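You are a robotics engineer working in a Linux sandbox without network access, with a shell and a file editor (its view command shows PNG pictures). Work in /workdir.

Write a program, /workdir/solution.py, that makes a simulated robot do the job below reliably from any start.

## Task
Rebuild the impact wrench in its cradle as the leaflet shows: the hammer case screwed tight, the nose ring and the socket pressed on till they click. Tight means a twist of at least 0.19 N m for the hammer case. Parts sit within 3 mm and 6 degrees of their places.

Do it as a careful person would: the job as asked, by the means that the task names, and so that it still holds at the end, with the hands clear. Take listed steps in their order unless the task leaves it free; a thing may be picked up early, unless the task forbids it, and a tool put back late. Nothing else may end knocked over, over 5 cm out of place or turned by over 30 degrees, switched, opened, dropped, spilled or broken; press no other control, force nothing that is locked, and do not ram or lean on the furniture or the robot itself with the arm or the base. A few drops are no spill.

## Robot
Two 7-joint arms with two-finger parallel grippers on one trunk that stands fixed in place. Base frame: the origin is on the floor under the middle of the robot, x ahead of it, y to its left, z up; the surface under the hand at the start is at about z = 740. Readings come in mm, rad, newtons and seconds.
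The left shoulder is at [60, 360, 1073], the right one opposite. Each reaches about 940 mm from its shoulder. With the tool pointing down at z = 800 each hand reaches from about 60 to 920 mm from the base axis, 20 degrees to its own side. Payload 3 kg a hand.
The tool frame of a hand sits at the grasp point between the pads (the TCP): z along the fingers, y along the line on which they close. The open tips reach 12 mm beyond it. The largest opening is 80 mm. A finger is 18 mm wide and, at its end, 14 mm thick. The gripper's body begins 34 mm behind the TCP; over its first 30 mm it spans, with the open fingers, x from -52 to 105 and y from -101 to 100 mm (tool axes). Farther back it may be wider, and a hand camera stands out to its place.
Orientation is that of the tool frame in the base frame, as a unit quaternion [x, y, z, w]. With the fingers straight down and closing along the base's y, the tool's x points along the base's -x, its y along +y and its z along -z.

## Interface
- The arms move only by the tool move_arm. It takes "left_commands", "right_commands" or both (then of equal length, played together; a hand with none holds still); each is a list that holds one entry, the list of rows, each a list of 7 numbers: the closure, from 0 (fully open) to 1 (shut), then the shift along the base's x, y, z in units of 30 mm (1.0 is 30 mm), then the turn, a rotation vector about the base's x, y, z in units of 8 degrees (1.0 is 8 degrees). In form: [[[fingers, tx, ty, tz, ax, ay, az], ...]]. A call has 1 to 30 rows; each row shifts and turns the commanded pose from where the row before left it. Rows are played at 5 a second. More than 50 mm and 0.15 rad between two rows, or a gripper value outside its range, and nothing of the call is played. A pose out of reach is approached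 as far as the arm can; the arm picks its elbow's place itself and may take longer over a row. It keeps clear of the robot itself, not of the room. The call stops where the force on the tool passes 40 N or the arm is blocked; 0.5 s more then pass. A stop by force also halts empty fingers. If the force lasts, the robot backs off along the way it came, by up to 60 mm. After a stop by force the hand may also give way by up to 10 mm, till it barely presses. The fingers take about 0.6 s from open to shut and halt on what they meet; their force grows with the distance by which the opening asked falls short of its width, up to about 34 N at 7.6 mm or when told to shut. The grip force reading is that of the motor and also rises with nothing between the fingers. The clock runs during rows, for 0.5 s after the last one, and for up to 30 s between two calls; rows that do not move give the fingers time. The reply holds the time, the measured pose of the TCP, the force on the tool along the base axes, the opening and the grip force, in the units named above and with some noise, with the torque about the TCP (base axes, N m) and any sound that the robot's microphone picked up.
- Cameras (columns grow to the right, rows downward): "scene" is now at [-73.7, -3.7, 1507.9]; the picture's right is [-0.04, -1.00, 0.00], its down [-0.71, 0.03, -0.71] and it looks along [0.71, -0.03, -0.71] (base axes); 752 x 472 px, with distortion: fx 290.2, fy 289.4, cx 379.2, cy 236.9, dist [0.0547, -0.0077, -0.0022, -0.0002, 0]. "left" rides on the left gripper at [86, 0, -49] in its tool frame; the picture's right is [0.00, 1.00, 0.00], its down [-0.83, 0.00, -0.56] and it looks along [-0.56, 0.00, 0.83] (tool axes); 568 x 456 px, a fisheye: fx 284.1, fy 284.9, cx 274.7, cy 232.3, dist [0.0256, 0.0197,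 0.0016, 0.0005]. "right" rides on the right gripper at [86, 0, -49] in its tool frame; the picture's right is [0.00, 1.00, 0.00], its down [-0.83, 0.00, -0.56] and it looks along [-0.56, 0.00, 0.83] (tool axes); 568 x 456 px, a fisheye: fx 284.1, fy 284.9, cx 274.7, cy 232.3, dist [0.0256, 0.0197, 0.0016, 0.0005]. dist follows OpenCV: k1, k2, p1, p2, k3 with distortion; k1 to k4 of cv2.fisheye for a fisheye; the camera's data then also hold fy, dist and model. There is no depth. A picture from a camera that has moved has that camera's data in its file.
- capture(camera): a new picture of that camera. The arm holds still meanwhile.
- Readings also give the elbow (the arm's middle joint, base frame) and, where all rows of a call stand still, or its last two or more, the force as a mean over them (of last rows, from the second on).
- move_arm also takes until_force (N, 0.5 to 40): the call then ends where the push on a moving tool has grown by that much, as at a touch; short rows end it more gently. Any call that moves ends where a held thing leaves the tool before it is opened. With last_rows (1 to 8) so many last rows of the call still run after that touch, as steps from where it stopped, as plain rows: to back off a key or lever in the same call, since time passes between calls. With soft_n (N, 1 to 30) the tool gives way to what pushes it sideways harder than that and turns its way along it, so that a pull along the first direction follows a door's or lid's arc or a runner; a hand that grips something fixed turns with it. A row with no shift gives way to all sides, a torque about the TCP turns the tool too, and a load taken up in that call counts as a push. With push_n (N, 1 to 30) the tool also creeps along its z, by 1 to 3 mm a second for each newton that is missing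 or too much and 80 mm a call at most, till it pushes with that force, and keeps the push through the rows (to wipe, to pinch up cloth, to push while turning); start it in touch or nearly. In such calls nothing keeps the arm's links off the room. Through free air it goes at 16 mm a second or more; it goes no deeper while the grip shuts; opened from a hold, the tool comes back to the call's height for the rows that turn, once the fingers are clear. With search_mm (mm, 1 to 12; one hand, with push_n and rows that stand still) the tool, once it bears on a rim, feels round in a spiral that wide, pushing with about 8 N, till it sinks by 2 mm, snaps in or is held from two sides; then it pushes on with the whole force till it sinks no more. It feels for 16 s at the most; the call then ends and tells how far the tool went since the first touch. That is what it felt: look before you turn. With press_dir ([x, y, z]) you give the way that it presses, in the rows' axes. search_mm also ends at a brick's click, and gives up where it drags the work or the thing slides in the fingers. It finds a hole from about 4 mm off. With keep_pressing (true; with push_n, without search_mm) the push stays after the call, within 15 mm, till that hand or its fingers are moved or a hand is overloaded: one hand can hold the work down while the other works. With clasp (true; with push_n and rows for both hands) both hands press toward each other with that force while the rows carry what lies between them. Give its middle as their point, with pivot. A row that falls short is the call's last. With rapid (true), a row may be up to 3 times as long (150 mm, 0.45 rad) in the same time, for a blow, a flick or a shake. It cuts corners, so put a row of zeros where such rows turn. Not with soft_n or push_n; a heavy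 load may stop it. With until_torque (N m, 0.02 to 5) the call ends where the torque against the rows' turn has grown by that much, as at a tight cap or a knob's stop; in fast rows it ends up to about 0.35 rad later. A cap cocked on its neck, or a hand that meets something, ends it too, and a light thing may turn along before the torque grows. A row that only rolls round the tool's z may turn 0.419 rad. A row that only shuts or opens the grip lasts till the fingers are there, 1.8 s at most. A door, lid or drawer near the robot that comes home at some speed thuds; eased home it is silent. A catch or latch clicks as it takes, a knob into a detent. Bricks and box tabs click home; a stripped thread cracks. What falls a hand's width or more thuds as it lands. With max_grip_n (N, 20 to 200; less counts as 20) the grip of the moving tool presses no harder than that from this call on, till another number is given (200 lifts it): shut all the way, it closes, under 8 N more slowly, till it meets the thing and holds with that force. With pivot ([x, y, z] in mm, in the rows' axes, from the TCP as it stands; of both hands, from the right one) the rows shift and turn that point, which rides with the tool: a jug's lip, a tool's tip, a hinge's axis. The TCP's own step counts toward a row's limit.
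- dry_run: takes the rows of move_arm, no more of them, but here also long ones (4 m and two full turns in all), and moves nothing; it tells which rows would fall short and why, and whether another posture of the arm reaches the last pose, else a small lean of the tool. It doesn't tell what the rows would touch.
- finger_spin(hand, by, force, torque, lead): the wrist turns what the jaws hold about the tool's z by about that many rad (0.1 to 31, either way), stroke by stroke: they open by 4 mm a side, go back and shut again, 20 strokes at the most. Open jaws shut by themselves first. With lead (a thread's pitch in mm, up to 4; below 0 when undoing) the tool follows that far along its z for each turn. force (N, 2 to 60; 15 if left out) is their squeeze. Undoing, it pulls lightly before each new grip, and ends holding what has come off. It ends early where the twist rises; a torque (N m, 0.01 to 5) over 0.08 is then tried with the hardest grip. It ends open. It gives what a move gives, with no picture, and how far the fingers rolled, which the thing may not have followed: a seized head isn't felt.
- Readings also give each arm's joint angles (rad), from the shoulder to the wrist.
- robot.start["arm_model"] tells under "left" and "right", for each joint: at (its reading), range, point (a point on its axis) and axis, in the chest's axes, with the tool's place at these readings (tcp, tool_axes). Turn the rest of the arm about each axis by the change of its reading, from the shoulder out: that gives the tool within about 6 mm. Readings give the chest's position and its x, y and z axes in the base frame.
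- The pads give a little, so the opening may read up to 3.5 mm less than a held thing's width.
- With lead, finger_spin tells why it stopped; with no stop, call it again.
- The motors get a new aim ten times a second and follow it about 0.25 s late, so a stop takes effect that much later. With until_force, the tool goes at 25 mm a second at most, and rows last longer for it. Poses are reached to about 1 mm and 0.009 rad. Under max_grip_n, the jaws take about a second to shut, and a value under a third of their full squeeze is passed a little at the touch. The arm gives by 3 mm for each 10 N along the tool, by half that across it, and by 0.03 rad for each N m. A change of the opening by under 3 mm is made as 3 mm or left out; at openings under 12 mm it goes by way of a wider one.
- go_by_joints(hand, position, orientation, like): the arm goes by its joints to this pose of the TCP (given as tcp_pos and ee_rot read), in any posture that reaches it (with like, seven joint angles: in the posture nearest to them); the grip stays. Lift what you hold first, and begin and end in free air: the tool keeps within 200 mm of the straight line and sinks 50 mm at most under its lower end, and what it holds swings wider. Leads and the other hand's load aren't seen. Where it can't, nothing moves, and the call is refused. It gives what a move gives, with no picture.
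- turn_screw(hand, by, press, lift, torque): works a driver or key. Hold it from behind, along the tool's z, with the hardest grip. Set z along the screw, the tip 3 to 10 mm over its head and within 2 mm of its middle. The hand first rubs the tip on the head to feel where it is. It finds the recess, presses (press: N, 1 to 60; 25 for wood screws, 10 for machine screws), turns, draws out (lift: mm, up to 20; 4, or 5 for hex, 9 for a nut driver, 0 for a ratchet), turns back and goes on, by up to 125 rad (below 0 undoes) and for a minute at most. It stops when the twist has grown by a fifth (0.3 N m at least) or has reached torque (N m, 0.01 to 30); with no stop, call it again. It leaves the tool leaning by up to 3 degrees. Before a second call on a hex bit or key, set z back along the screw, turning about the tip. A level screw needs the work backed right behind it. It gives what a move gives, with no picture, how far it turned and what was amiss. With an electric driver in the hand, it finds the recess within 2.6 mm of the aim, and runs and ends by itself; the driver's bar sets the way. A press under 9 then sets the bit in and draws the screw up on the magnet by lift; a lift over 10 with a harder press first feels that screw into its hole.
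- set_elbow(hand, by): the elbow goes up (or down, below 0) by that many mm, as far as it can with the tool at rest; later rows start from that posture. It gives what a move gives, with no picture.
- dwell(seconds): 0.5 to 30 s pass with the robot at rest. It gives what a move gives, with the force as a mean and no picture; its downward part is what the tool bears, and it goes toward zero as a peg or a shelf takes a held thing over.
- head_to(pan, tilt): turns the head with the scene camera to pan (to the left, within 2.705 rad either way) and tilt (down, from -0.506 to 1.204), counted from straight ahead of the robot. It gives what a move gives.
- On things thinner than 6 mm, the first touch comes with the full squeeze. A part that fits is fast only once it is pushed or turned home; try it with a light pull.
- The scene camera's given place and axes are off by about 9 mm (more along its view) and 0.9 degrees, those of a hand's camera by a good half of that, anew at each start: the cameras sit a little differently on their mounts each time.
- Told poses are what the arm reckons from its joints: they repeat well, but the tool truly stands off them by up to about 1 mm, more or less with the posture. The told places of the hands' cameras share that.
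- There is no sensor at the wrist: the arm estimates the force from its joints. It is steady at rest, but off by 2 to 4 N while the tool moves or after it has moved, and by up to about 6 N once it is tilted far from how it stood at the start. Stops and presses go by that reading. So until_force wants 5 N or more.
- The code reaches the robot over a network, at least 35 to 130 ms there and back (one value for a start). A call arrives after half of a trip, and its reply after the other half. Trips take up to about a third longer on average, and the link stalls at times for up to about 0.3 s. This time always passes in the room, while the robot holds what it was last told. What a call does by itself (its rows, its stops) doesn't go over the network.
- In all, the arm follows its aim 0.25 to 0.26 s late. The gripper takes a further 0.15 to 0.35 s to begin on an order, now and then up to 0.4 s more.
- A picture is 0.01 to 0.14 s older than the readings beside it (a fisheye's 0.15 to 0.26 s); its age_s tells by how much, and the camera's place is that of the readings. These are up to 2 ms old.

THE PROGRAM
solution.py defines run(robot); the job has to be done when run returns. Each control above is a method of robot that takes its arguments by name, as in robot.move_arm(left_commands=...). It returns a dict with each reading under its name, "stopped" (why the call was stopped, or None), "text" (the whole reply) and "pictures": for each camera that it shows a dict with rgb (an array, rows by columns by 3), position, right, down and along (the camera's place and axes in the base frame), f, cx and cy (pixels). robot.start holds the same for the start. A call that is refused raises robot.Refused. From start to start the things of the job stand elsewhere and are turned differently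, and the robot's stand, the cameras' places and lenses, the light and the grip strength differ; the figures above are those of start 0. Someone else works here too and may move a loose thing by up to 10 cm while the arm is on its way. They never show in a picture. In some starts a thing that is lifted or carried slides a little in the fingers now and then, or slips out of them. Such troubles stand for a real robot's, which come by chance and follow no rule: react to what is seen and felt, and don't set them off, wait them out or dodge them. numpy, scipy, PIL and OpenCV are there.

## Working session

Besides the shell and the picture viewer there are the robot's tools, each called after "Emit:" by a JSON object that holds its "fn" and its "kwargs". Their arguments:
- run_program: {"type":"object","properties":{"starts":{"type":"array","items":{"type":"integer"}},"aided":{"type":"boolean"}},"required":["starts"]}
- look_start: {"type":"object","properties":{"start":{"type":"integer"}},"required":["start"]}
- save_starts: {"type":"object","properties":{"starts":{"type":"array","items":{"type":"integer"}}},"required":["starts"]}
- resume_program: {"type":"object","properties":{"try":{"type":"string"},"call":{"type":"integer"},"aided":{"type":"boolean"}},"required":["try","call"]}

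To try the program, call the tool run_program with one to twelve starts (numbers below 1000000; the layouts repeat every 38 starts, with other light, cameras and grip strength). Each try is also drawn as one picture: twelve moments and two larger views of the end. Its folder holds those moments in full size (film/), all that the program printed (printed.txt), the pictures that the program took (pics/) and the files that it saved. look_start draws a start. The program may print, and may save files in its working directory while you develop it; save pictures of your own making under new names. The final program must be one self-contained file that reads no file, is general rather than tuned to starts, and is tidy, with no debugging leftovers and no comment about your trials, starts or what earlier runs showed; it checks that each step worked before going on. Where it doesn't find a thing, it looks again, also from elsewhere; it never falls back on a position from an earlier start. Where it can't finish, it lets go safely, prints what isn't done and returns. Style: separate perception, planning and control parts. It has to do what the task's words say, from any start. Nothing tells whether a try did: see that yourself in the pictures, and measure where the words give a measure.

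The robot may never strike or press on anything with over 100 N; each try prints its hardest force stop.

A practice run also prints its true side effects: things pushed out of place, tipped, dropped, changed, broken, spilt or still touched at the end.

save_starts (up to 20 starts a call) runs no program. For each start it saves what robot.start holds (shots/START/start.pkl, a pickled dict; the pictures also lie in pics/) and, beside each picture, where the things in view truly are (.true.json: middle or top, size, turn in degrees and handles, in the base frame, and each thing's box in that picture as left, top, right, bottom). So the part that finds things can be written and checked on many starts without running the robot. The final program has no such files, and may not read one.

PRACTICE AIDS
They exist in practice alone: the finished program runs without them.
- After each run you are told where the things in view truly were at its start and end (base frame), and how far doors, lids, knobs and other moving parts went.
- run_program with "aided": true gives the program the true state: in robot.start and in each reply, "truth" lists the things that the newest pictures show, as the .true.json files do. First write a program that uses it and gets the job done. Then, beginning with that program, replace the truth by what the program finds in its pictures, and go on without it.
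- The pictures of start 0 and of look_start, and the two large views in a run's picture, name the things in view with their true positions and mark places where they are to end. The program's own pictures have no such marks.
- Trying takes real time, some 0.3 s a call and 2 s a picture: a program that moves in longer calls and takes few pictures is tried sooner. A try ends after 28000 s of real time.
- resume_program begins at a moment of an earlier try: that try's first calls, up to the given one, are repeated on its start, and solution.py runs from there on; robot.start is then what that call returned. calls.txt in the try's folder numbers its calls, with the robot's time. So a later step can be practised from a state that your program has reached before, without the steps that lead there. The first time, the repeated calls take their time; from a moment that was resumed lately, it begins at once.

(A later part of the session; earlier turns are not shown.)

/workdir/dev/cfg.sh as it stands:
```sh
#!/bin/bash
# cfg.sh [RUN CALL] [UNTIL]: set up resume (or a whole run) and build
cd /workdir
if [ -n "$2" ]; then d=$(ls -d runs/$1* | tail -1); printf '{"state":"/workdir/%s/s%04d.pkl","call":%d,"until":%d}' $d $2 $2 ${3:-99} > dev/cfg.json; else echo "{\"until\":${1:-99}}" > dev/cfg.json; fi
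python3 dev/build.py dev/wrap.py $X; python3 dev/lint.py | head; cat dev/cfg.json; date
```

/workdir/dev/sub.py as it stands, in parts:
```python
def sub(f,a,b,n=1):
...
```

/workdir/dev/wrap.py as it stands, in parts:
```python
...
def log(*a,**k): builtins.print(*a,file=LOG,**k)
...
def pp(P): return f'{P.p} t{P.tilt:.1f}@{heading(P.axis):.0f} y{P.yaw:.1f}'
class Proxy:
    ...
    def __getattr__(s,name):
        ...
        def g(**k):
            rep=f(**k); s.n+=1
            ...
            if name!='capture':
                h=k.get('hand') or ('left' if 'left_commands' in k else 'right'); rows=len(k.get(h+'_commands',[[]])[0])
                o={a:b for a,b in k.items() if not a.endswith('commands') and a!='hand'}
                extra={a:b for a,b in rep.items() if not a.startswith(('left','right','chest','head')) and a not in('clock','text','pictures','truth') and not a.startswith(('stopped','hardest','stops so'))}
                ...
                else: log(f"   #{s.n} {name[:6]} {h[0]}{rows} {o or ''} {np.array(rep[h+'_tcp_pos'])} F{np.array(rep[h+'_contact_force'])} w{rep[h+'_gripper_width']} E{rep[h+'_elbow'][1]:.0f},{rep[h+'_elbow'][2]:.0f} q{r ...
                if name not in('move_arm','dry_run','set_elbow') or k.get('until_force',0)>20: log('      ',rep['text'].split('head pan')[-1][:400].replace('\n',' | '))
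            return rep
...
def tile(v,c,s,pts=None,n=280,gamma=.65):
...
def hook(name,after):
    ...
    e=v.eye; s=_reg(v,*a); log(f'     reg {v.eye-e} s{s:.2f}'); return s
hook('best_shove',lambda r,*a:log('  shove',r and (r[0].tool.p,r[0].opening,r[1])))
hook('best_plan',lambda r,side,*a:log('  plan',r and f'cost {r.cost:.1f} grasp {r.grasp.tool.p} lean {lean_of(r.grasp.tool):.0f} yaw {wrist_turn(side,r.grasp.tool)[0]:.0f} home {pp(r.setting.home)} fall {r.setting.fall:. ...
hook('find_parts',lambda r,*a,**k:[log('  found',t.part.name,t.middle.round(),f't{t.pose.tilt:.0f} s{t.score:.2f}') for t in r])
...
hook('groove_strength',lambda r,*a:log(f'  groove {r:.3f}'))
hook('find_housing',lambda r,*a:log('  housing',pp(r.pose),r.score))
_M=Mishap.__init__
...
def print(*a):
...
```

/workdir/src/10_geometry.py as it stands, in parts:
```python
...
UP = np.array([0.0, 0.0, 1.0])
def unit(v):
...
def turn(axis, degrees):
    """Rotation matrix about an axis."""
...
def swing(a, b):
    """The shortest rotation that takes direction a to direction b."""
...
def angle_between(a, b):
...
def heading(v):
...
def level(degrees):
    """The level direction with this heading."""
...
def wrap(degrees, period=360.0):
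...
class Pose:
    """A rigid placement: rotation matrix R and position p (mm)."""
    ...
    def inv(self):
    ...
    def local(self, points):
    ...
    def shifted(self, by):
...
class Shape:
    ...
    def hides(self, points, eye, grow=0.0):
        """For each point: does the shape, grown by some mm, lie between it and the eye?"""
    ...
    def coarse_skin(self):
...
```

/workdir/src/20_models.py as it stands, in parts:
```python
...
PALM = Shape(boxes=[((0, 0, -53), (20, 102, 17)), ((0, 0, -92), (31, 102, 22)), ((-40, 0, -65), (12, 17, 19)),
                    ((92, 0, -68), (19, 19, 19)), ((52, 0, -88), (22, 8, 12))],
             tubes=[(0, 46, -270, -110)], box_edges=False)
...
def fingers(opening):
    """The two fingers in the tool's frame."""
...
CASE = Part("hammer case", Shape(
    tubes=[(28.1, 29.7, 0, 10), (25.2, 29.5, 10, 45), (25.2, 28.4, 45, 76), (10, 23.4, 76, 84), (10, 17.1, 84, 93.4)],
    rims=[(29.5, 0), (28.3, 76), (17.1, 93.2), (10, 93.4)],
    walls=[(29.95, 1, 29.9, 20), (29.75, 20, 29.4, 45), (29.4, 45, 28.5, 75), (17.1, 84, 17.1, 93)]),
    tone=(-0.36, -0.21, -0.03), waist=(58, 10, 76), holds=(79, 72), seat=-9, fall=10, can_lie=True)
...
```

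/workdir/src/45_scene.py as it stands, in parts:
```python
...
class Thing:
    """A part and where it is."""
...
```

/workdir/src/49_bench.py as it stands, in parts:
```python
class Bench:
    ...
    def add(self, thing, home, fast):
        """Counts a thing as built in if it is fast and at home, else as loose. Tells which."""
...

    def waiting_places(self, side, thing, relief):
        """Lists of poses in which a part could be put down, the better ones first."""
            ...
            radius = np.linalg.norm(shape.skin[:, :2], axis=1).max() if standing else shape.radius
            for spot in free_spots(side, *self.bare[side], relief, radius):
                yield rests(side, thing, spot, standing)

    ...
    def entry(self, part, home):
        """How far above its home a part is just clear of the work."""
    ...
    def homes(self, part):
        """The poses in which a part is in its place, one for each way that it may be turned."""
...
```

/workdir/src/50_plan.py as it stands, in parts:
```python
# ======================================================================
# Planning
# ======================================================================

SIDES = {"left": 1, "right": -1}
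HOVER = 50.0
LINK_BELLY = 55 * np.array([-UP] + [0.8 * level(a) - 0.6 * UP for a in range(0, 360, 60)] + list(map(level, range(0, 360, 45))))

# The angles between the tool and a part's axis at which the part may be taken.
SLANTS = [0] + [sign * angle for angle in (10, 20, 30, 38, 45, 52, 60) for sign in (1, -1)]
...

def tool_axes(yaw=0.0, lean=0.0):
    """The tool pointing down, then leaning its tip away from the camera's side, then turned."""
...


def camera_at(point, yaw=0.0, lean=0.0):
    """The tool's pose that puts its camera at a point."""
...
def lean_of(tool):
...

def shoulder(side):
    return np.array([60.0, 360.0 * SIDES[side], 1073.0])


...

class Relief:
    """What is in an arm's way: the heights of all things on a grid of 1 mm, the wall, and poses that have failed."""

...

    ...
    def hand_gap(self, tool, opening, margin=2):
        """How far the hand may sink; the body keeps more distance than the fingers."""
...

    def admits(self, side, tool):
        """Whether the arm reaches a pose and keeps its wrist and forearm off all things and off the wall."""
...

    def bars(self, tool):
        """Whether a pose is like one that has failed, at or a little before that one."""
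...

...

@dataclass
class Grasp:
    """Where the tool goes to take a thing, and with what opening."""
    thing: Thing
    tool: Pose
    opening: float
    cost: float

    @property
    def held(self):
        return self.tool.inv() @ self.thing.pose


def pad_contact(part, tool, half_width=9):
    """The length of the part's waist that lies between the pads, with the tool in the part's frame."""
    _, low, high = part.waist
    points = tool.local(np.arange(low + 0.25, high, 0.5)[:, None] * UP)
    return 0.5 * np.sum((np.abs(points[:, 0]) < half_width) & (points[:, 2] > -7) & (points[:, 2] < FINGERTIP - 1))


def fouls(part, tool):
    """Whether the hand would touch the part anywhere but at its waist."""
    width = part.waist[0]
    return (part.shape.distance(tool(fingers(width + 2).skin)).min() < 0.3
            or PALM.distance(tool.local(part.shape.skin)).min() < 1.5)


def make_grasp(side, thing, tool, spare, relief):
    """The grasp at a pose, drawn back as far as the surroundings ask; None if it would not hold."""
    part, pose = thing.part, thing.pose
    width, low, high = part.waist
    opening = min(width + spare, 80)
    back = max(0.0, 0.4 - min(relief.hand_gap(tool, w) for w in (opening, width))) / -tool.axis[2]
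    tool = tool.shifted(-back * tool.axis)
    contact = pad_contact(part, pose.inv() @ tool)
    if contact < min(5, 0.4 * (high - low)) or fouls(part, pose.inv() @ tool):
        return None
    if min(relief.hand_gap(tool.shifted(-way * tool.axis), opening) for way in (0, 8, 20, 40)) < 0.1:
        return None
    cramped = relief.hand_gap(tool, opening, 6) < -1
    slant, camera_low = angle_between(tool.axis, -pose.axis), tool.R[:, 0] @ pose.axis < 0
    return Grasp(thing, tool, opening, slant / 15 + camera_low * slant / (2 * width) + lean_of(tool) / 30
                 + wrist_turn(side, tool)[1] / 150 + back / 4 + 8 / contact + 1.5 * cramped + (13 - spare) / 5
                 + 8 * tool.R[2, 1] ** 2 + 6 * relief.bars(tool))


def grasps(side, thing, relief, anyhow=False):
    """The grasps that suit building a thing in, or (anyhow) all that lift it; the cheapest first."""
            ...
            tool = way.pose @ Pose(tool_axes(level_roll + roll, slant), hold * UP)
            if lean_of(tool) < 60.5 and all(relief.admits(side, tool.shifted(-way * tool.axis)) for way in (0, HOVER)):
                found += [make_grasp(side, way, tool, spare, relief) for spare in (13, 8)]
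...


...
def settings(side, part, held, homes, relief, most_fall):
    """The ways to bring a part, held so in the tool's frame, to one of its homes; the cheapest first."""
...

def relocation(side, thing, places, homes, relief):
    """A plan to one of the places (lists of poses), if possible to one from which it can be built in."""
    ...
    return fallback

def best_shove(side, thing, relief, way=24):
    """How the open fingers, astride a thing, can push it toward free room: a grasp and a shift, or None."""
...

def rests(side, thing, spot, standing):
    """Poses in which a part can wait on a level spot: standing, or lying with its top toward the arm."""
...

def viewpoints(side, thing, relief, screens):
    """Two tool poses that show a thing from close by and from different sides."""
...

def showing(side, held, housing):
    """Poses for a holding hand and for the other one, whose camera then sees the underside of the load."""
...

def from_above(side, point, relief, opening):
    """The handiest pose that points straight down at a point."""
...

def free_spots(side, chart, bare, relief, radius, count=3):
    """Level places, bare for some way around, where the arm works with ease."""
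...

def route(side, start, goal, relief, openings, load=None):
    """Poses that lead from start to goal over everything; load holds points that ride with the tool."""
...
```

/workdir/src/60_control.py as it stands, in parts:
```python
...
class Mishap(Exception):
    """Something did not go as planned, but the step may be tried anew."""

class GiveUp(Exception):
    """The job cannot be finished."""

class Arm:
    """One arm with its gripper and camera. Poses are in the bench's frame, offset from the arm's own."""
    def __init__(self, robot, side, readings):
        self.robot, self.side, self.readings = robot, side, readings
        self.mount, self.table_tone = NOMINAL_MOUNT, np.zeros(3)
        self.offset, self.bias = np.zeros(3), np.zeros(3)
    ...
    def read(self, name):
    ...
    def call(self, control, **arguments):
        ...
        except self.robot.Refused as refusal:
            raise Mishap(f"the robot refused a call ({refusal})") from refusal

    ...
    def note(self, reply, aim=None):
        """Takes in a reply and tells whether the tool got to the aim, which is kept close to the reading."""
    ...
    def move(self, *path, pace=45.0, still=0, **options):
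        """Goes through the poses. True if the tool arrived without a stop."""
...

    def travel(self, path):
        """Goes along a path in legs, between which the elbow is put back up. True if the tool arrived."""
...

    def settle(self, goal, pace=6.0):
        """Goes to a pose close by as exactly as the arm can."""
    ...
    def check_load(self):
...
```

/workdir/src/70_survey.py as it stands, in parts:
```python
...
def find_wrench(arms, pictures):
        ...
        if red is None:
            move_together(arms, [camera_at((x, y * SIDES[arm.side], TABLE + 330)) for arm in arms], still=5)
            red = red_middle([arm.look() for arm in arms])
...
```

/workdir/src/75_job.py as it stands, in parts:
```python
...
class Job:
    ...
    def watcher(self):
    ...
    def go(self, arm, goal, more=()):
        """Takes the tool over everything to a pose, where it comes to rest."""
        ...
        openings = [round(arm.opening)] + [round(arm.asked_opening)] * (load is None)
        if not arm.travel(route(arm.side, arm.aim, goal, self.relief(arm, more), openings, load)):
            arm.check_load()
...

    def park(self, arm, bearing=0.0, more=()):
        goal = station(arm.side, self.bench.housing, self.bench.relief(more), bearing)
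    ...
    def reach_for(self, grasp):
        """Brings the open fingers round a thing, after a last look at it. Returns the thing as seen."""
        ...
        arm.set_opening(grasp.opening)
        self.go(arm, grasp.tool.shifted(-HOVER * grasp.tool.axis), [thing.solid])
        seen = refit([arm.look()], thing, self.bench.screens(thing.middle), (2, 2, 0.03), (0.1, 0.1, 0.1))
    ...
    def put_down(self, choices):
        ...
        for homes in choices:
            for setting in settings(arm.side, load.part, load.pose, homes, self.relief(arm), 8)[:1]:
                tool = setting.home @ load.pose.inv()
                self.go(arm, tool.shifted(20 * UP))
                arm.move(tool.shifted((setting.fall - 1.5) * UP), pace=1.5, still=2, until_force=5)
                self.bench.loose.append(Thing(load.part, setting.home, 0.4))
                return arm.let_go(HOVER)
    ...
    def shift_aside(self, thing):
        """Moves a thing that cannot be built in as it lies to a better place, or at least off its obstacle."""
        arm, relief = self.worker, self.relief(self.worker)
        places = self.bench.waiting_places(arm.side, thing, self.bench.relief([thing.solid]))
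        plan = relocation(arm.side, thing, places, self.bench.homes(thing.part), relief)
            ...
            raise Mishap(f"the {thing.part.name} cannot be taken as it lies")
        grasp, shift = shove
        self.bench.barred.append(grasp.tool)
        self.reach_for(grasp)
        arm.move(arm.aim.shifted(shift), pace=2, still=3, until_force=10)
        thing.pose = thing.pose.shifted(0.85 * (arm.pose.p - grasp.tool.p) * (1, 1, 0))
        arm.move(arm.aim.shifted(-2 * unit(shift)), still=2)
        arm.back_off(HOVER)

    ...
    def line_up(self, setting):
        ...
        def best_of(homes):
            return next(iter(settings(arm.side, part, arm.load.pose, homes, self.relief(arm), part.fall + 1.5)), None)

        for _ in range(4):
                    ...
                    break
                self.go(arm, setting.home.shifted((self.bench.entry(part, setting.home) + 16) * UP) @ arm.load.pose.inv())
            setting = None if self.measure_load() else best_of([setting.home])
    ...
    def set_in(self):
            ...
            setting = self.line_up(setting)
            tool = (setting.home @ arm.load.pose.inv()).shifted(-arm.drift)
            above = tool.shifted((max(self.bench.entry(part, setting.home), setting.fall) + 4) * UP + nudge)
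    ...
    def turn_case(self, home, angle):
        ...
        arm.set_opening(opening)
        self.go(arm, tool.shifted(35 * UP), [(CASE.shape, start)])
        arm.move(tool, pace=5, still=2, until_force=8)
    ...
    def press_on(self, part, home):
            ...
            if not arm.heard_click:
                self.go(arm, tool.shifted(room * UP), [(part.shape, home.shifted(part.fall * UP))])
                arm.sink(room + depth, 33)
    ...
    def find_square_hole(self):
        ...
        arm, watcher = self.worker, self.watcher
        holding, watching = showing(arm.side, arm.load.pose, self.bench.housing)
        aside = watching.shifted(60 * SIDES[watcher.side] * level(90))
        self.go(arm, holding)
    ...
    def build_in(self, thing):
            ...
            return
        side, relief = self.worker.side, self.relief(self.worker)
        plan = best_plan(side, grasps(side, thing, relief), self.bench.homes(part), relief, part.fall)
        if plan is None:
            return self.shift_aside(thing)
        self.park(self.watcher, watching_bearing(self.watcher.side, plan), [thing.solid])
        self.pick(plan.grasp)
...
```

```bash
cd /workdir && python3 - <<'E'
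import sys,re; sys.path.insert(0,'dev')
from sub import sub
s=open('src/50_plan.py').read()
head=s[:s.index('SIDES = ')]
body=s[s.index('@dataclass\nclass Grasp:'):]
relief=s[s.index('class Relief:'):s.index('@dataclass\nclass Grasp:')]
a=relief.index('    def admits'); b=relief.index('    def bars'); relief=relief[:a]+relief[b:]
open('src/50_space.py','w').write('''# ======================================================================
# Planning: free room and the arms' postures
# ======================================================================

SIDES = {"left": 1, "right": -1}


'''+s[s.index('def tool_axes'):s.index('def shoulder')]+relief+'''class Linkage:
    """An arm's joints, after the robot's own model of them. A posture is a row of seven angles."""

    # The underside of a ball that is as thick as the links.
    BELLY = 55 * np.array([-UP] + [share * level(a) - drop * UP for share, drop in ((0.8, 0.6), (1, 0))
                                   for a in range(0, 360, 45)])

    def __init__(self, side, model, chest):
        self.side, self.outward = side, np.array([0.0, SIDES[side], 0.0])
        self.rest, self.limits, self.axes = (np.array(model[key]) for key in ("at", "range", "axis"))
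        self.points = np.add(model["point"], chest)
        self.rest_tool = Pose(np.array(model["tool_axes"]).T, np.add(model["tcp"], chest))
        self.shoulder = self.points[0]

    def wrist_turn(self, tool):
        """The tool's yaw, counted on from the middle of the wrist's range, and how far it is from there."""
        middle = heading(tool.p - 150 * tool.axis - self.shoulder) - 45 * SIDES[self.side]
        yaw = heading(-(swing(tool.axis, -UP) @ tool.R)[:, 0])
        return middle + wrap(yaw - middle), abs(wrap(yaw - middle))

    def may_reach(self, tool):
        """A quick guess whether the arm is long enough and the wrist turns far enough."""
        wrist = tool.p - 207 * tool.axis - self.shoulder
        along = wrist @ tool.axis
        stretch = np.hypot(along, np.linalg.norm(wrist - along * tool.axis) - 88)
        return 260 < stretch < 710 and self.wrist_turn(tool)[1] < 160

    def frames(self, postures):
        """For each posture: the tool's axes and place, and a point and the direction of each joint's axis."""
        R, shift, points, axes = np.tile(np.eye(3), (len(postures), 1, 1)), 0, [], []
        for point, axis, angles in zip(self.points, self.axes, (postures - self.rest).T):
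            points.append(R @ point + shift)
            axes.append(R @ axis)
            R = R @ Rotation.from_rotvec(np.outer(angles, axis)).as_matrix()
            shift = points[-1] - R @ point
        return R @ self.rest_tool.R, R @ self.rest_tool.p + shift, np.array(points), np.array(axes)

    def solve(self, postures, tool, rounds=4, roll=1.0):
        """The postures, brought to a pose by the least turning, as the arm does it; and which of them got there."""
        ease = np.r_[np.ones(6), roll]
        for _ in range(rounds):
            R, p, points, axes = self.frames(postures)
            miss = np.c_[(tool.p - p) / 300, Rotation.from_matrix(tool.R @ R.transpose(0, 2, 1)).as_rotvec()]
            rates = np.dstack([np.cross(axes, p - points) / 300, axes]).transpose(1, 0, 2) * ease[:, None]
            step = (rates @ np.linalg.solve(rates.transpose(0, 2, 1) @ rates + 1e-3 * np.eye(6), miss[..., None]))[..., 0]
            postures = postures + ease * step / np.maximum(1, np.linalg.norm(step, axis=1) / 0.5)[:, None]
        return postures, np.linalg.norm(miss, axis=1) < 0.01

    def follow(self, posture, path):
        """The postures that the arm takes by itself along a path of poses."""
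        postures = [posture[None]]
        for pose in path:
            postures.append(self.solve(postures[-1], pose)[0])
        return np.vstack(postures[1:])

    def strain(self, postures, relief):
        """How awkward each posture is; infinite at a joint's end, or with a link too near a thing or the wall."""
        R, p, points, axes = self.frames(postures)
        elbow, wrist, bulge = points[3], points[4], -SIDES[self.side] * axes[5]
        forearm = ((0, 0), (0, 75), (95, 0), (95, 75), (190, 35), (290, 0))
        middles = np.array([p - 207 * R[..., 2], elbow + 55 * axes[3], elbow - 55 * axes[3]]
                           + [wrist - way * axes[4] + aside * bulge for way, aside in forearm])
        links = (middles[:, :, None] + self.BELLY).transpose(1, 0, 2, 3).reshape(len(p), -1, 3)
        gap = (links[..., 2] - relief.heights(links.reshape(-1, 3), 16).reshape(len(p), -1)).min(1)
        least_y = np.minimum(links[..., 1].min(1), p[:, 1] + (R[:, 1] @ PALM.coarse_skin.T).min(1))
        room = np.minimum(postures - self.limits[:, 0], self.limits[:, 1] - postures)
        usable = (gap > 12) & (least_y > relief.wall_y + 15) & (room.min(1) > 0.12) & (postures[:, 3] > 0.72)
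        cost = 4 * np.maximum(0.45 - room, 0).sum(1) + 2.5 * axes[3][:, 2] ** 2 + (postures[:, 4] / 3) ** 2
        return np.where(usable & (elbow[:, 2] > self.shoulder[2]), cost, np.inf)

    def best_posture(self, tool, relief, near=None):
        """The least awkward posture for a pose, rather one close to near, and its strain."""
        azimuth = np.radians(heading(tool.p - 150 * tool.axis - self.shoulder)) * self.axes[0, 2]
        wrists = ((0, 0.9), (0, -0.2), (1.2, 0.8), (-1.2, 0.8), (2.2, 0.5), (-2.2, 0.5))
        seeds = np.array([(azimuth - 0.55 * swivel, 0.7, swivel, 1.7, *wrist, -0.8)
                          for swivel, wrist in product((0, 0.6, -0.6, 1.2, -1.2), wrists)])
        postures, met = self.solve(seeds, tool, 12, roll=10)
        middle = self.limits.mean(1)
        postures = middle + np.radians(wrap(np.degrees(postures - middle)))
        strain = np.where(met, self.strain(postures, relief), np.inf)
        best = np.argmin(strain + (0 if near is None else 0.1 * np.linalg.norm(postures - near, axis=1)))
        return postures[best], strain[best]


@dataclass
class Route:
    """Poses to go through in straight lines; with a posture, the second one is reached by the joints instead."""
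    path: list
    posture: np.ndarray = None


def straight_path(arm, start, goal, relief, riders, clearance):
    """Poses that lead from start to goal with the points that ride on the tool passing over everything."""
    yaws = [arm.wrist_turn(tool)[0] for tool in (start, goal)]
    count = 1 + int(max(np.linalg.norm((goal.p - start.p)[:2]) / 24, abs(yaws[1] - yaws[0]) / 7.5,
                        angle_between(start.axis, goal.axis) / 6))
    poses = []
    for share in np.linspace(0, 1, count + 1):
        lean = swing(-UP, unit(start.axis + share * (goal.axis - start.axis)))
        poses.append(Pose(lean @ tool_axes(yaws[0] + share * (yaws[1] - yaws[0])), start.p + share * (goal.p - start.p)))
    heights = np.array([pose.p[2] + max(0.0, clearance - relief.gap(pose(riders), 16)) for pose in poses])
    heights = np.minimum(np.maximum.accumulate(heights), np.maximum.accumulate(heights[::-1])[::-1])
    return [Pose(pose.R, (*pose.p[:2], z)) for pose, z in zip(poses, heights)] + [goal]


def joint_route(arm, ends, postures, relief, riders, clearance):
    """The lowest route that rises, swings from one posture to the other by the joints and sinks; or None."""
    for rises in sorted(product((0, 25, 55, 90, 130, 180), repeat=2), key=sum):
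        tops = [end.shifted(rise * UP) for end, rise in zip(ends, rises)]
        first, last = (arm.follow(posture, [top] * 2)[-1] for posture, top in zip(postures, tops))
        between = np.linspace(first, last, 3 + int(np.abs(last - first).max() / 0.07))
        R, p, _, _ = arm.frames(between)
        points = (riders @ R.transpose(0, 2, 1) + p[:, None]).reshape(-1, 3)
        if relief.gap(points, 16) > clearance + 6 and stays_usable(arm.strain(between, relief)):
            return Route(tops + [ends[1]], last)
    return None


def stays_usable(strains):
    """Whether a row of postures, which may begin with unusable ones, soon is usable and stays so."""
    usable = np.isfinite(strains)
    return usable[min(usable.argmax(), len(usable) // 3):].all()


def plan_route(arm, posture, start, goal, final, relief, riders, clearance):
    """A route to goal that leaves the arm in a good posture for going on to final; None if there is none."""
    best, least = arm.best_posture(final, relief, posture)
    path = straight_path(arm, start, goal, relief, riders, clearance)
    strains = arm.strain(arm.follow(posture, path + [final]), relief)
    straight = Route(path) if stays_usable(strains) else None
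    if straight and strains[-1] < least + 0.6 or np.isinf(least):
        return straight
    return joint_route(arm, (start, goal), (posture, best), relief, riders, clearance) or straight
''')
body=body[:body.index('def route(')].rstrip()+'\n'
new='''# ======================================================================
# Planning: grasps and places
# ======================================================================

HOVER = 50.0

'''+s[s.index('# The angles between'):s.index('def tool_axes')]+'''@dataclass
class Option:
    """A pose of the tool and what speaks against it."""
    tool: Pose
    cost: float


def easiest(arm, options, relief, to_beat=np.inf):
    """The cheapest option once the arm's strain is added to its cost, or None."""
    best = None
    for option in sorted(options, key=lambda option: option.cost)[:16]:
        if option.cost < to_beat:
            option.cost += arm.best_posture(option.tool, relief)[1]
        if option.cost < to_beat:
            best, to_beat = option, option.cost
    return best


'''+body
open('src/50_plan.py','w').write(new)
import os; os.rename('src/50_plan.py','src/55_plan.py'); F='55_plan.py'
sub(F,'''class Grasp:
    """Where the tool goes to take a thing, and with what opening."""
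    thing: Thing
    tool: Pose
    opening: float
    cost: float
''','''class Grasp(Option):
    """Where the tool goes to take a thing, and with what opening."""
    thing: Thing
    opening: float
''')
sub(F,'''    return Grasp(thing, tool, opening, slant / 15 + camera_low * slant / (2 * width) + lean_of(tool) / 30
                 + wrist_turn(side, tool)[1] / 150 + back / 4 + 8 / contact + 1.5 * cramped + (13 - spare) / 5
                 + 8 * tool.R[2, 1] ** 2 + 6 * relief.bars(tool))
''','''    cost = (slant / 15 + camera_low * slant / (2 * width) + lean_of(tool) / 30 + arm.wrist_turn(tool)[1] / 150
            + back / 4 + 8 / contact + 1.5 * cramped + (13 - spare) / 5 + 8 * tool.R[2, 1] ** 2 + 6 * relief.bars(tool))
    return Grasp(tool, cost, thing, opening)
''')
sub(F,'''all(relief.admits(side, tool.shifted(-way * tool.axis)) for way in (0, HOVER))''','arm.may_reach(tool)')
t=open('src/'+F).read()
a=t.index('@dataclass\nclass Setting'); b=t.index('def relocation')
t=t[:a]+'''@dataclass
class Setting(Option):
    """How a held part is set down: its home, and how far above it the fingers let go."""
    home: Pose
    fall: float


def best_setting(arm, load, homes, relief, most_fall, to_beat=np.inf):
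    """The cheapest way to bring a load, given in the tool's frame, to one of its homes; or None."""
    found, width = [], load.part.waist[0]
    for home in homes:
        tool = home @ load.pose.inv()
        if lean_of(tool) > 66 or not arm.may_reach(tool):
            continue
        fall = max(0.0, 0.6 - min(relief.hand_gap(tool, opening, 1) for opening in (width + 6, width)))
        if fall <= most_fall:
            cramped = relief.hand_gap(tool.shifted(fall * UP), width + 6, 4) < 0
            backward = max(0.0, tool.axis @ arm.outward) + max(0.0, -tool.axis[0])
            slantwise = abs(wrap(heading(tool.R[:, 1]) - 90 + 50 * SIDES[arm.side], 180))
            cost = fall / 4 + cramped + 5 * backward + slantwise / 60 + arm.wrist_turn(tool)[1] / 100
            found.append(Setting(tool, cost + 6 * relief.bars(tool), home, fall))
    return easiest(arm, found, relief, to_beat)


@dataclass
class Plan:
    """How a thing is taken and set down."""
    grasp: Grasp
    setting: Setting
    cost: float


def best_plan(arm, options, homes, relief, most_fall):
    """The cheapest way to take a thing by one of these grasps to one of the homes, or None."""
    best, to_beat = None, np.inf
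    for grasp in options[:300]:
        if grasp.cost > to_beat - 0.3:
            break
        setting = best_setting(arm, grasp.load, homes, relief, most_fall, to_beat - grasp.cost)
        cost = grasp.cost + setting.cost + arm.best_posture(grasp.tool, relief)[1] if setting else np.inf
        if cost < to_beat:
            best, to_beat = Plan(grasp, setting, cost), cost
    return best


'''+t[b:]
t=t.replace('''    def held(self):
        return self.tool.inv() @ self.thing.pose''','''    def load(self):
        """The thing in the tool's frame."""
        return Thing(self.thing.part, self.tool.inv() @ self.thing.pose)''')
t=re.sub(r'wrist_turn\(side, ','arm.wrist_turn(',t).replace('shoulder(side)','arm.shoulder').replace('(side, ','(arm, ').replace('SIDES[side]','SIDES[arm.side]')
open('src/'+F,'w').write(t)
sub(F,'''and relief.admits(arm, start) and relief.gap(points + shift, 2) > -2.5:
                crowded = np.mean(relief.heights(points + shift, 25) > points[:, 2].min() + 3)
                cost = 3 * crowded + 4 / bite + abs(hold - 0.5) + arm.wrist_turn(start)[1] / 300 + relief.bars(start)
                options.append((Grasp(thing, start, opening, cost), shift))
    return min(options, key=lambda option: option[0].cost, default=None)
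''','''and arm.may_reach(start) and relief.gap(points + shift, 2) > -2.5:
                crowded = np.mean(relief.heights(points + shift, 25) > points[:, 2].min() + 3)
                cost = 3 * crowded + 4 / bite + abs(hold - 0.5) + arm.wrist_turn(start)[1] / 300 + relief.bars(start)
                options.append(Shove(start, cost, thing, opening, shift))
    return easiest(arm, options, relief)
''')
sub(F,'''def best_shove(arm, thing, relief, way=24):
    """How the open fingers, astride a thing, can push it toward free room: a grasp and a shift, or None."""''','''@dataclass
class Shove(Grasp):
    """The open fingers astride a thing, and the shift by which they push it."""
    shift: np.ndarray


def best_shove(arm, thing, relief, way=24):
    """The best way to push a thing toward free room, or None."""''')
sub(F,'''        if relief.admits(arm, tool.shifted(10 * unit(middle - arm.shoulder))):
            cost = 3 * hidden + lean / 30 + arm.wrist_turn(tool)[1] / 150 + np.linalg.norm(eye - middle) / 100
''','''        strain = arm.best_posture(tool, relief)[1] if arm.may_reach(tool) else np.inf
        if np.isfinite(strain):
            cost = 3 * hidden + lean / 30 + strain + arm.wrist_turn(tool)[1] / 150 + np.linalg.norm(eye - middle) / 100
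''')
t=open('src/'+F).read()
a=t.index('def showing'); b=t.index('def free_spots')
t=t[:a]+'''def showing(arm, held, housing, relief):
    """Poses for a holding hand and for the other one, whose camera then sees the underside of the load."""
    spot = housing.p + (-60, 0, 185)
    tools = [Pose(turn(np.cross(UP, arm.outward), tilt) @ turn(UP, yaw), spot) @ held.inv()
             for tilt, yaw in product((25, 45, 65), range(0, 360, 15))]
    options = [Option(tool, 2 * max(tool.axis @ arm.outward, 0) + lean_of(tool) / 30 + arm.wrist_turn(tool)[1] / 150
                      + 6 * relief.bars(tool)) for tool in tools]
    holder = easiest(arm, options, relief) or options[0]
    return holder.tool, camera_at(spot - 150 * arm.outward - 30 * UP, 90 * SIDES[arm.side], 55)


def from_above(arm, point, relief, opening):
    """The handiest pose that points straight down at a point."""
    tools = [Pose(tool_axes(yaw), point) for yaw in range(0, 360, 15)]
    return min(tools, key=lambda tool: arm.wrist_turn(tool)[1] - 20 * min(relief.hand_gap(tool, opening), 0))


def watching_bearing(arm, plan):
    """The bearing from which this idle arm sees the part past the fingers that hold it."""
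    load, home = plan.grasp.load, plan.setting.home
    eye = plan.setting.tool.local(home.p + 265 * arm.outward + 40 * UP)
    hidden = fingers(load.part.waist[0]).hides(load.pose(load.part.shape.skin), eye, 0.5)
    return 50.0 if hidden.mean() > 0.75 else 0.0


'''+t[b:]
open('src/'+F,'w').write(t)
# control
C='60_control.py'
sub(C,'class Arm:','class Arm(Linkage):')
sub(C,'''        self.robot, self.side, self.readings = robot, side, readings
''','''        super().__init__(side, readings["arm_model"][side], readings["chest position"])
        self.robot, self.readings = robot, readings
''')
t=open('src/'+C).read(); a=t.index('    def travel'); b=t.index('    def settle')
t=t[:a]+'''    def travel(self, route):
        """Follows a route and comes to rest. True if the tool arrived."""
        if route.posture is None:
            return self.move(*route.path, still=4)
        first, second, goal = route.path
        if not self.move(first, still=1):
            return False
        reply = self.call("go_by_joints", hand=self.side, position=(second.p - self.bias - self.offset).tolist(),
                          orientation=Rotation.from_matrix(second.R).as_quat().tolist(), like=route.posture.tolist())
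        return self.note(reply, second) and self.move(goal, still=4)

'''+t[b:]
t=t.replace('''    @property
    def opening(self):''','''    @property
    def posture(self):
        return np.array(self.read("joint angles"))

    @property
    def opening(self):''')
open('src/'+C,'w').write(t)
J='75_job.py'
t=open('src/'+J).read(); a=t.index('    def go('); b=t.index('    def park')
t=t[:a]+'''    def go(self, arm, final, more=(), short=0.0):
        """Takes the tool over everything to a pose, or to that pose shifted by short, and brings it to rest."""
        skins = [PALM.coarse_skin, fingers(round(arm.opening)).skin,
                 arm.load.pose(arm.load.part.shape.coarse_skin) if arm.load else fingers(round(arm.asked_opening)).skin]
        route = plan_route(arm, arm.posture, arm.aim, final.shifted(short), final, self.relief(arm, more),
                           np.vstack(skins), 18 if arm.load else 12)
        with suppress(Refusal):
            if route and arm.travel(route):
                return
        arm.check_load()
        self.bench.barred.append(final)
        raise Mishap(f"the {arm.side} hand did not get to where it was sent")

'''+t[b:]
for f in ('station','viewpoints','relocation','best_shove','from_above','waiting_places'): t=t.replace(f+'(arm.side,',f+'(arm,')
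open('src/'+J,'w').write(t)
sub(C,'''class GiveUp''','''class Refusal(Mishap):
    """The robot refused a call."""


class GiveUp''')
sub(C,'raise Mishap(f"the robot refused','raise Refusal(f"the robot refused')
sub(J,'self.go(arm, grasp.tool.shifted(-HOVER * grasp.tool.axis), [thing.solid])','self.go(arm, grasp.tool, [thing.solid], -HOVER * grasp.tool.axis)')
sub(J,'''            for setting in settings(arm.side, load.part, load.pose, homes, self.relief(arm), 8)[:1]:
                tool = setting.home @ load.pose.inv()
                self.go(arm, tool.shifted(20 * UP))
                arm.move(tool.shifted((setting.fall - 1.5) * UP), pace=1.5, still=2, until_force=5)
''','''            setting = best_setting(arm, load, homes, self.relief(arm), 8)
            if setting:
                self.go(arm, setting.tool, short=20 * UP)
                arm.move(setting.tool.shifted((setting.fall - 1.5) * UP), pace=1.5, still=2, until_force=5)
''')
sub(J,'''        grasp, shift = shove
        self.bench.barred.append(grasp.tool)
        self.reach_for(grasp)
        arm.move(arm.aim.shifted(shift), pace=2, still=3, until_force=10)
        thing.pose = thing.pose.shifted(0.85 * (arm.pose.p - grasp.tool.p) * (1, 1, 0))
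        arm.move(arm.aim.shifted(-2 * unit(shift)), still=2)
''','''        self.bench.barred.append(shove.tool)
        self.reach_for(shove)
        arm.move(arm.aim.shifted(shove.shift), pace=2, still=3, until_force=10)
        thing.pose = thing.pose.shifted(0.85 * (arm.pose.p - shove.tool.p) * (1, 1, 0))
        arm.move(arm.aim.shifted(-2 * unit(shove.shift)), still=2)
''')
sub(J,'''            return next(iter(settings(arm.side, part, arm.load.pose, homes, self.relief(arm), part.fall + 1.5)), None)
''','''            return best_setting(arm, arm.load, homes, self.relief(arm), part.fall + 1.5)
''')
sub(J,'''                self.go(arm, setting.home.shifted((self.bench.entry(part, setting.home) + 16) * UP) @ arm.load.pose.inv())''','''                self.go(arm, setting.tool, short=(self.bench.entry(part, setting.home) + 16) * UP)''')
sub(J,'''            tool = (setting.home @ arm.load.pose.inv()).shifted(-arm.drift)''','''            tool = setting.tool.shifted(-arm.drift)''')
sub(J,'self.go(arm, tool.shifted(35 * UP), [(CASE.shape, start)])','self.go(arm, tool, [(CASE.shape, start)], 35 * UP)')
sub(J,'self.go(arm, tool.shifted(room * UP), [(part.shape, home.shifted(part.fall * UP))])','self.go(arm, tool, [(part.shape, home.shifted(part.fall * UP))], room * UP)')
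sub(J,'''showing(arm.side, arm.load.pose, self.bench.housing)
        aside = watching.shifted(60 * SIDES[watcher.side] * level(90))''','''showing(arm, arm.load.pose, self.bench.housing, self.relief(arm))
        aside = watching.shifted(60 * watcher.outward)''')
sub(J,'''        side, relief = self.worker.side, self.relief(self.worker)
        plan = best_plan(side, grasps(side, thing, relief), self.bench.homes(part), relief, part.fall)''','''        arm, relief = self.worker, self.relief(self.worker)
        plan = best_plan(arm, grasps(arm, thing, relief), self.bench.homes(part), relief, part.fall)''')
sub(J,'watching_bearing(self.watcher.side, plan)','watching_bearing(self.watcher, plan)')
B='49_bench.py'
sub(B,'def waiting_places(self, side, thing','def waiting_places(self, arm, thing')
sub(B,'free_spots(side, *self.bare[side]','free_spots(arm, *self.bare[arm.side]')
sub(B,'rests(side, thing','rests(arm, thing')
sub(F,'''    tool = camera_at(housing.p + (-10, 265 * SIDES[arm.side], 66), -90 * SIDES[arm.side], 35)''','''    tool = camera_at(housing.p + (-10, 0, 66) + 265 * arm.outward, -90 * SIDES[arm.side], 35)''')
W='dev/wrap.py'
sub(W,"r and (r[0].tool.p,r[0].opening,r[1])","r and (r.tool.p,r.opening,r.shift)")
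sub(W,"lambda r,side,*a:log('  plan',r and f'cost {r.cost:.1f} grasp {r.grasp.tool.p} lean {lean_of(r.grasp.tool):.0f} yaw {wrist_turn(side,r.grasp.tool)[0]:.0f}","lambda r,arm,*a:log('  plan',r and f'cost {r.cost:.1f} grasp {r.grasp.tool.p} lean {lean_of(r.grasp.tool):.0f} yaw {arm.wrist_turn(r.grasp.tool)[0]:.0f}")
sub(W,"hook('find_housing'","hook('plan_route',lambda r,*a:r is None and log('  NO ROUTE',a[1],pp(a[2]),pp(a[4])) or r and r.posture is not None and log('  swing',a[1],'>',r.posture))\nhook('find_housing'")
sub(W,"('move_arm','dry_run','set_elbow')","('move_arm','dry_run','go_by_joints')")
sub(W,"if not a.endswith('commands') and a!='hand'","if not a.endswith('commands') and a not in('hand','like','position','orientation')")
E
cat dev/env.py | head -20; dev/cfg.sh; python3 -c "
import pickle; d=pickle.load(open('/workdir/shots/0/start.pkl','rb')); print([k for k in d])"
```

```text
import sys; sys.path.insert(0,'/workdir/dev')
import build,pickle,json,time,glob,os
S=build.load(); globals().update({k:v for k,v in S.__dict__.items() if not k.startswith('__')})
np.set_printoptions(precision=2,suppress=True,linewidth=170)
def mkview(d,mount=None): return View(d['pic'],d[d['cam']+'_gripper_width'],mount or NOMINAL_MOUNT)
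def tile(v,c,s,pts=None,n=280,gamma=.65,color=(0,255,0),up=None):
    c=np.array(c,float); z=unit(c-v.eye); x=unit(np.cross(z,UP if up is None else up)); y=np.cross(z,x)
    a=np.linspace(-s,s,n); uv=v.project(c+a[None,:,None]*x+a[:,None,None]*y)
    im=(255*(sample(v.rgb,uv,cv2.INTER_CUBIC)[...,::-1]/255.)**gamma).astype(np.uint8).copy()
    if pts is not None and len(pts):
        d=pts-v.eye; d=d*(np.linalg.norm(c-v.eye)/(d@z))[:,None]; q=(np.c_[d@x,d@y]/s+1)/2*(n-1)
        for p in q: cv2.circle(im,(int(p[0]*8),int(p[1]*8)),6,color,-1,cv2.LINE_AA,3)
    return im
def sheet(tiles,cols,name='a'):
    tiles=list(tiles)
    while len(tiles)%cols: tiles.append(tiles[0]*0)
    cv2.imwrite(f'/workdir/pics/{name}.png',np.vstack([np.hstack(tiles[i:i+cols]) for i in range(0,len(tiles),cols)]))
def truth(s):
    seen={}
    for c in ['scene','left','right']:
attr? self DIRECTIONS 723
attr? self DIRECTIONS 736
attr? seen append 823
attr? self SIZE 1324
attr? self SIZE 1331
attr? self BELLY 1419
attr? self DIRECTIONS 736
attr? self CORNER 1331
attr? self DIRECTIONS 724
{"until":99}
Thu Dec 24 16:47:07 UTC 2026
['stopped', 'text', 'clock', 'left_tcp_pos', 'left_ee_rot', 'left_contact_force', 'left_moment', 'left_gripper_width', 'left_grip_force', 'left_joint angles', 'left_elbow', 'right_tcp_pos', 'right_ee_rot', 'right_contact_force', 'right_moment', 'right_gripper_width', 'right_grip_force', 'right_joint angles', 'right_elbow', 'chest position', 'chest axes', 'head pan, tilt', 'pictures', 'arm_model']
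```

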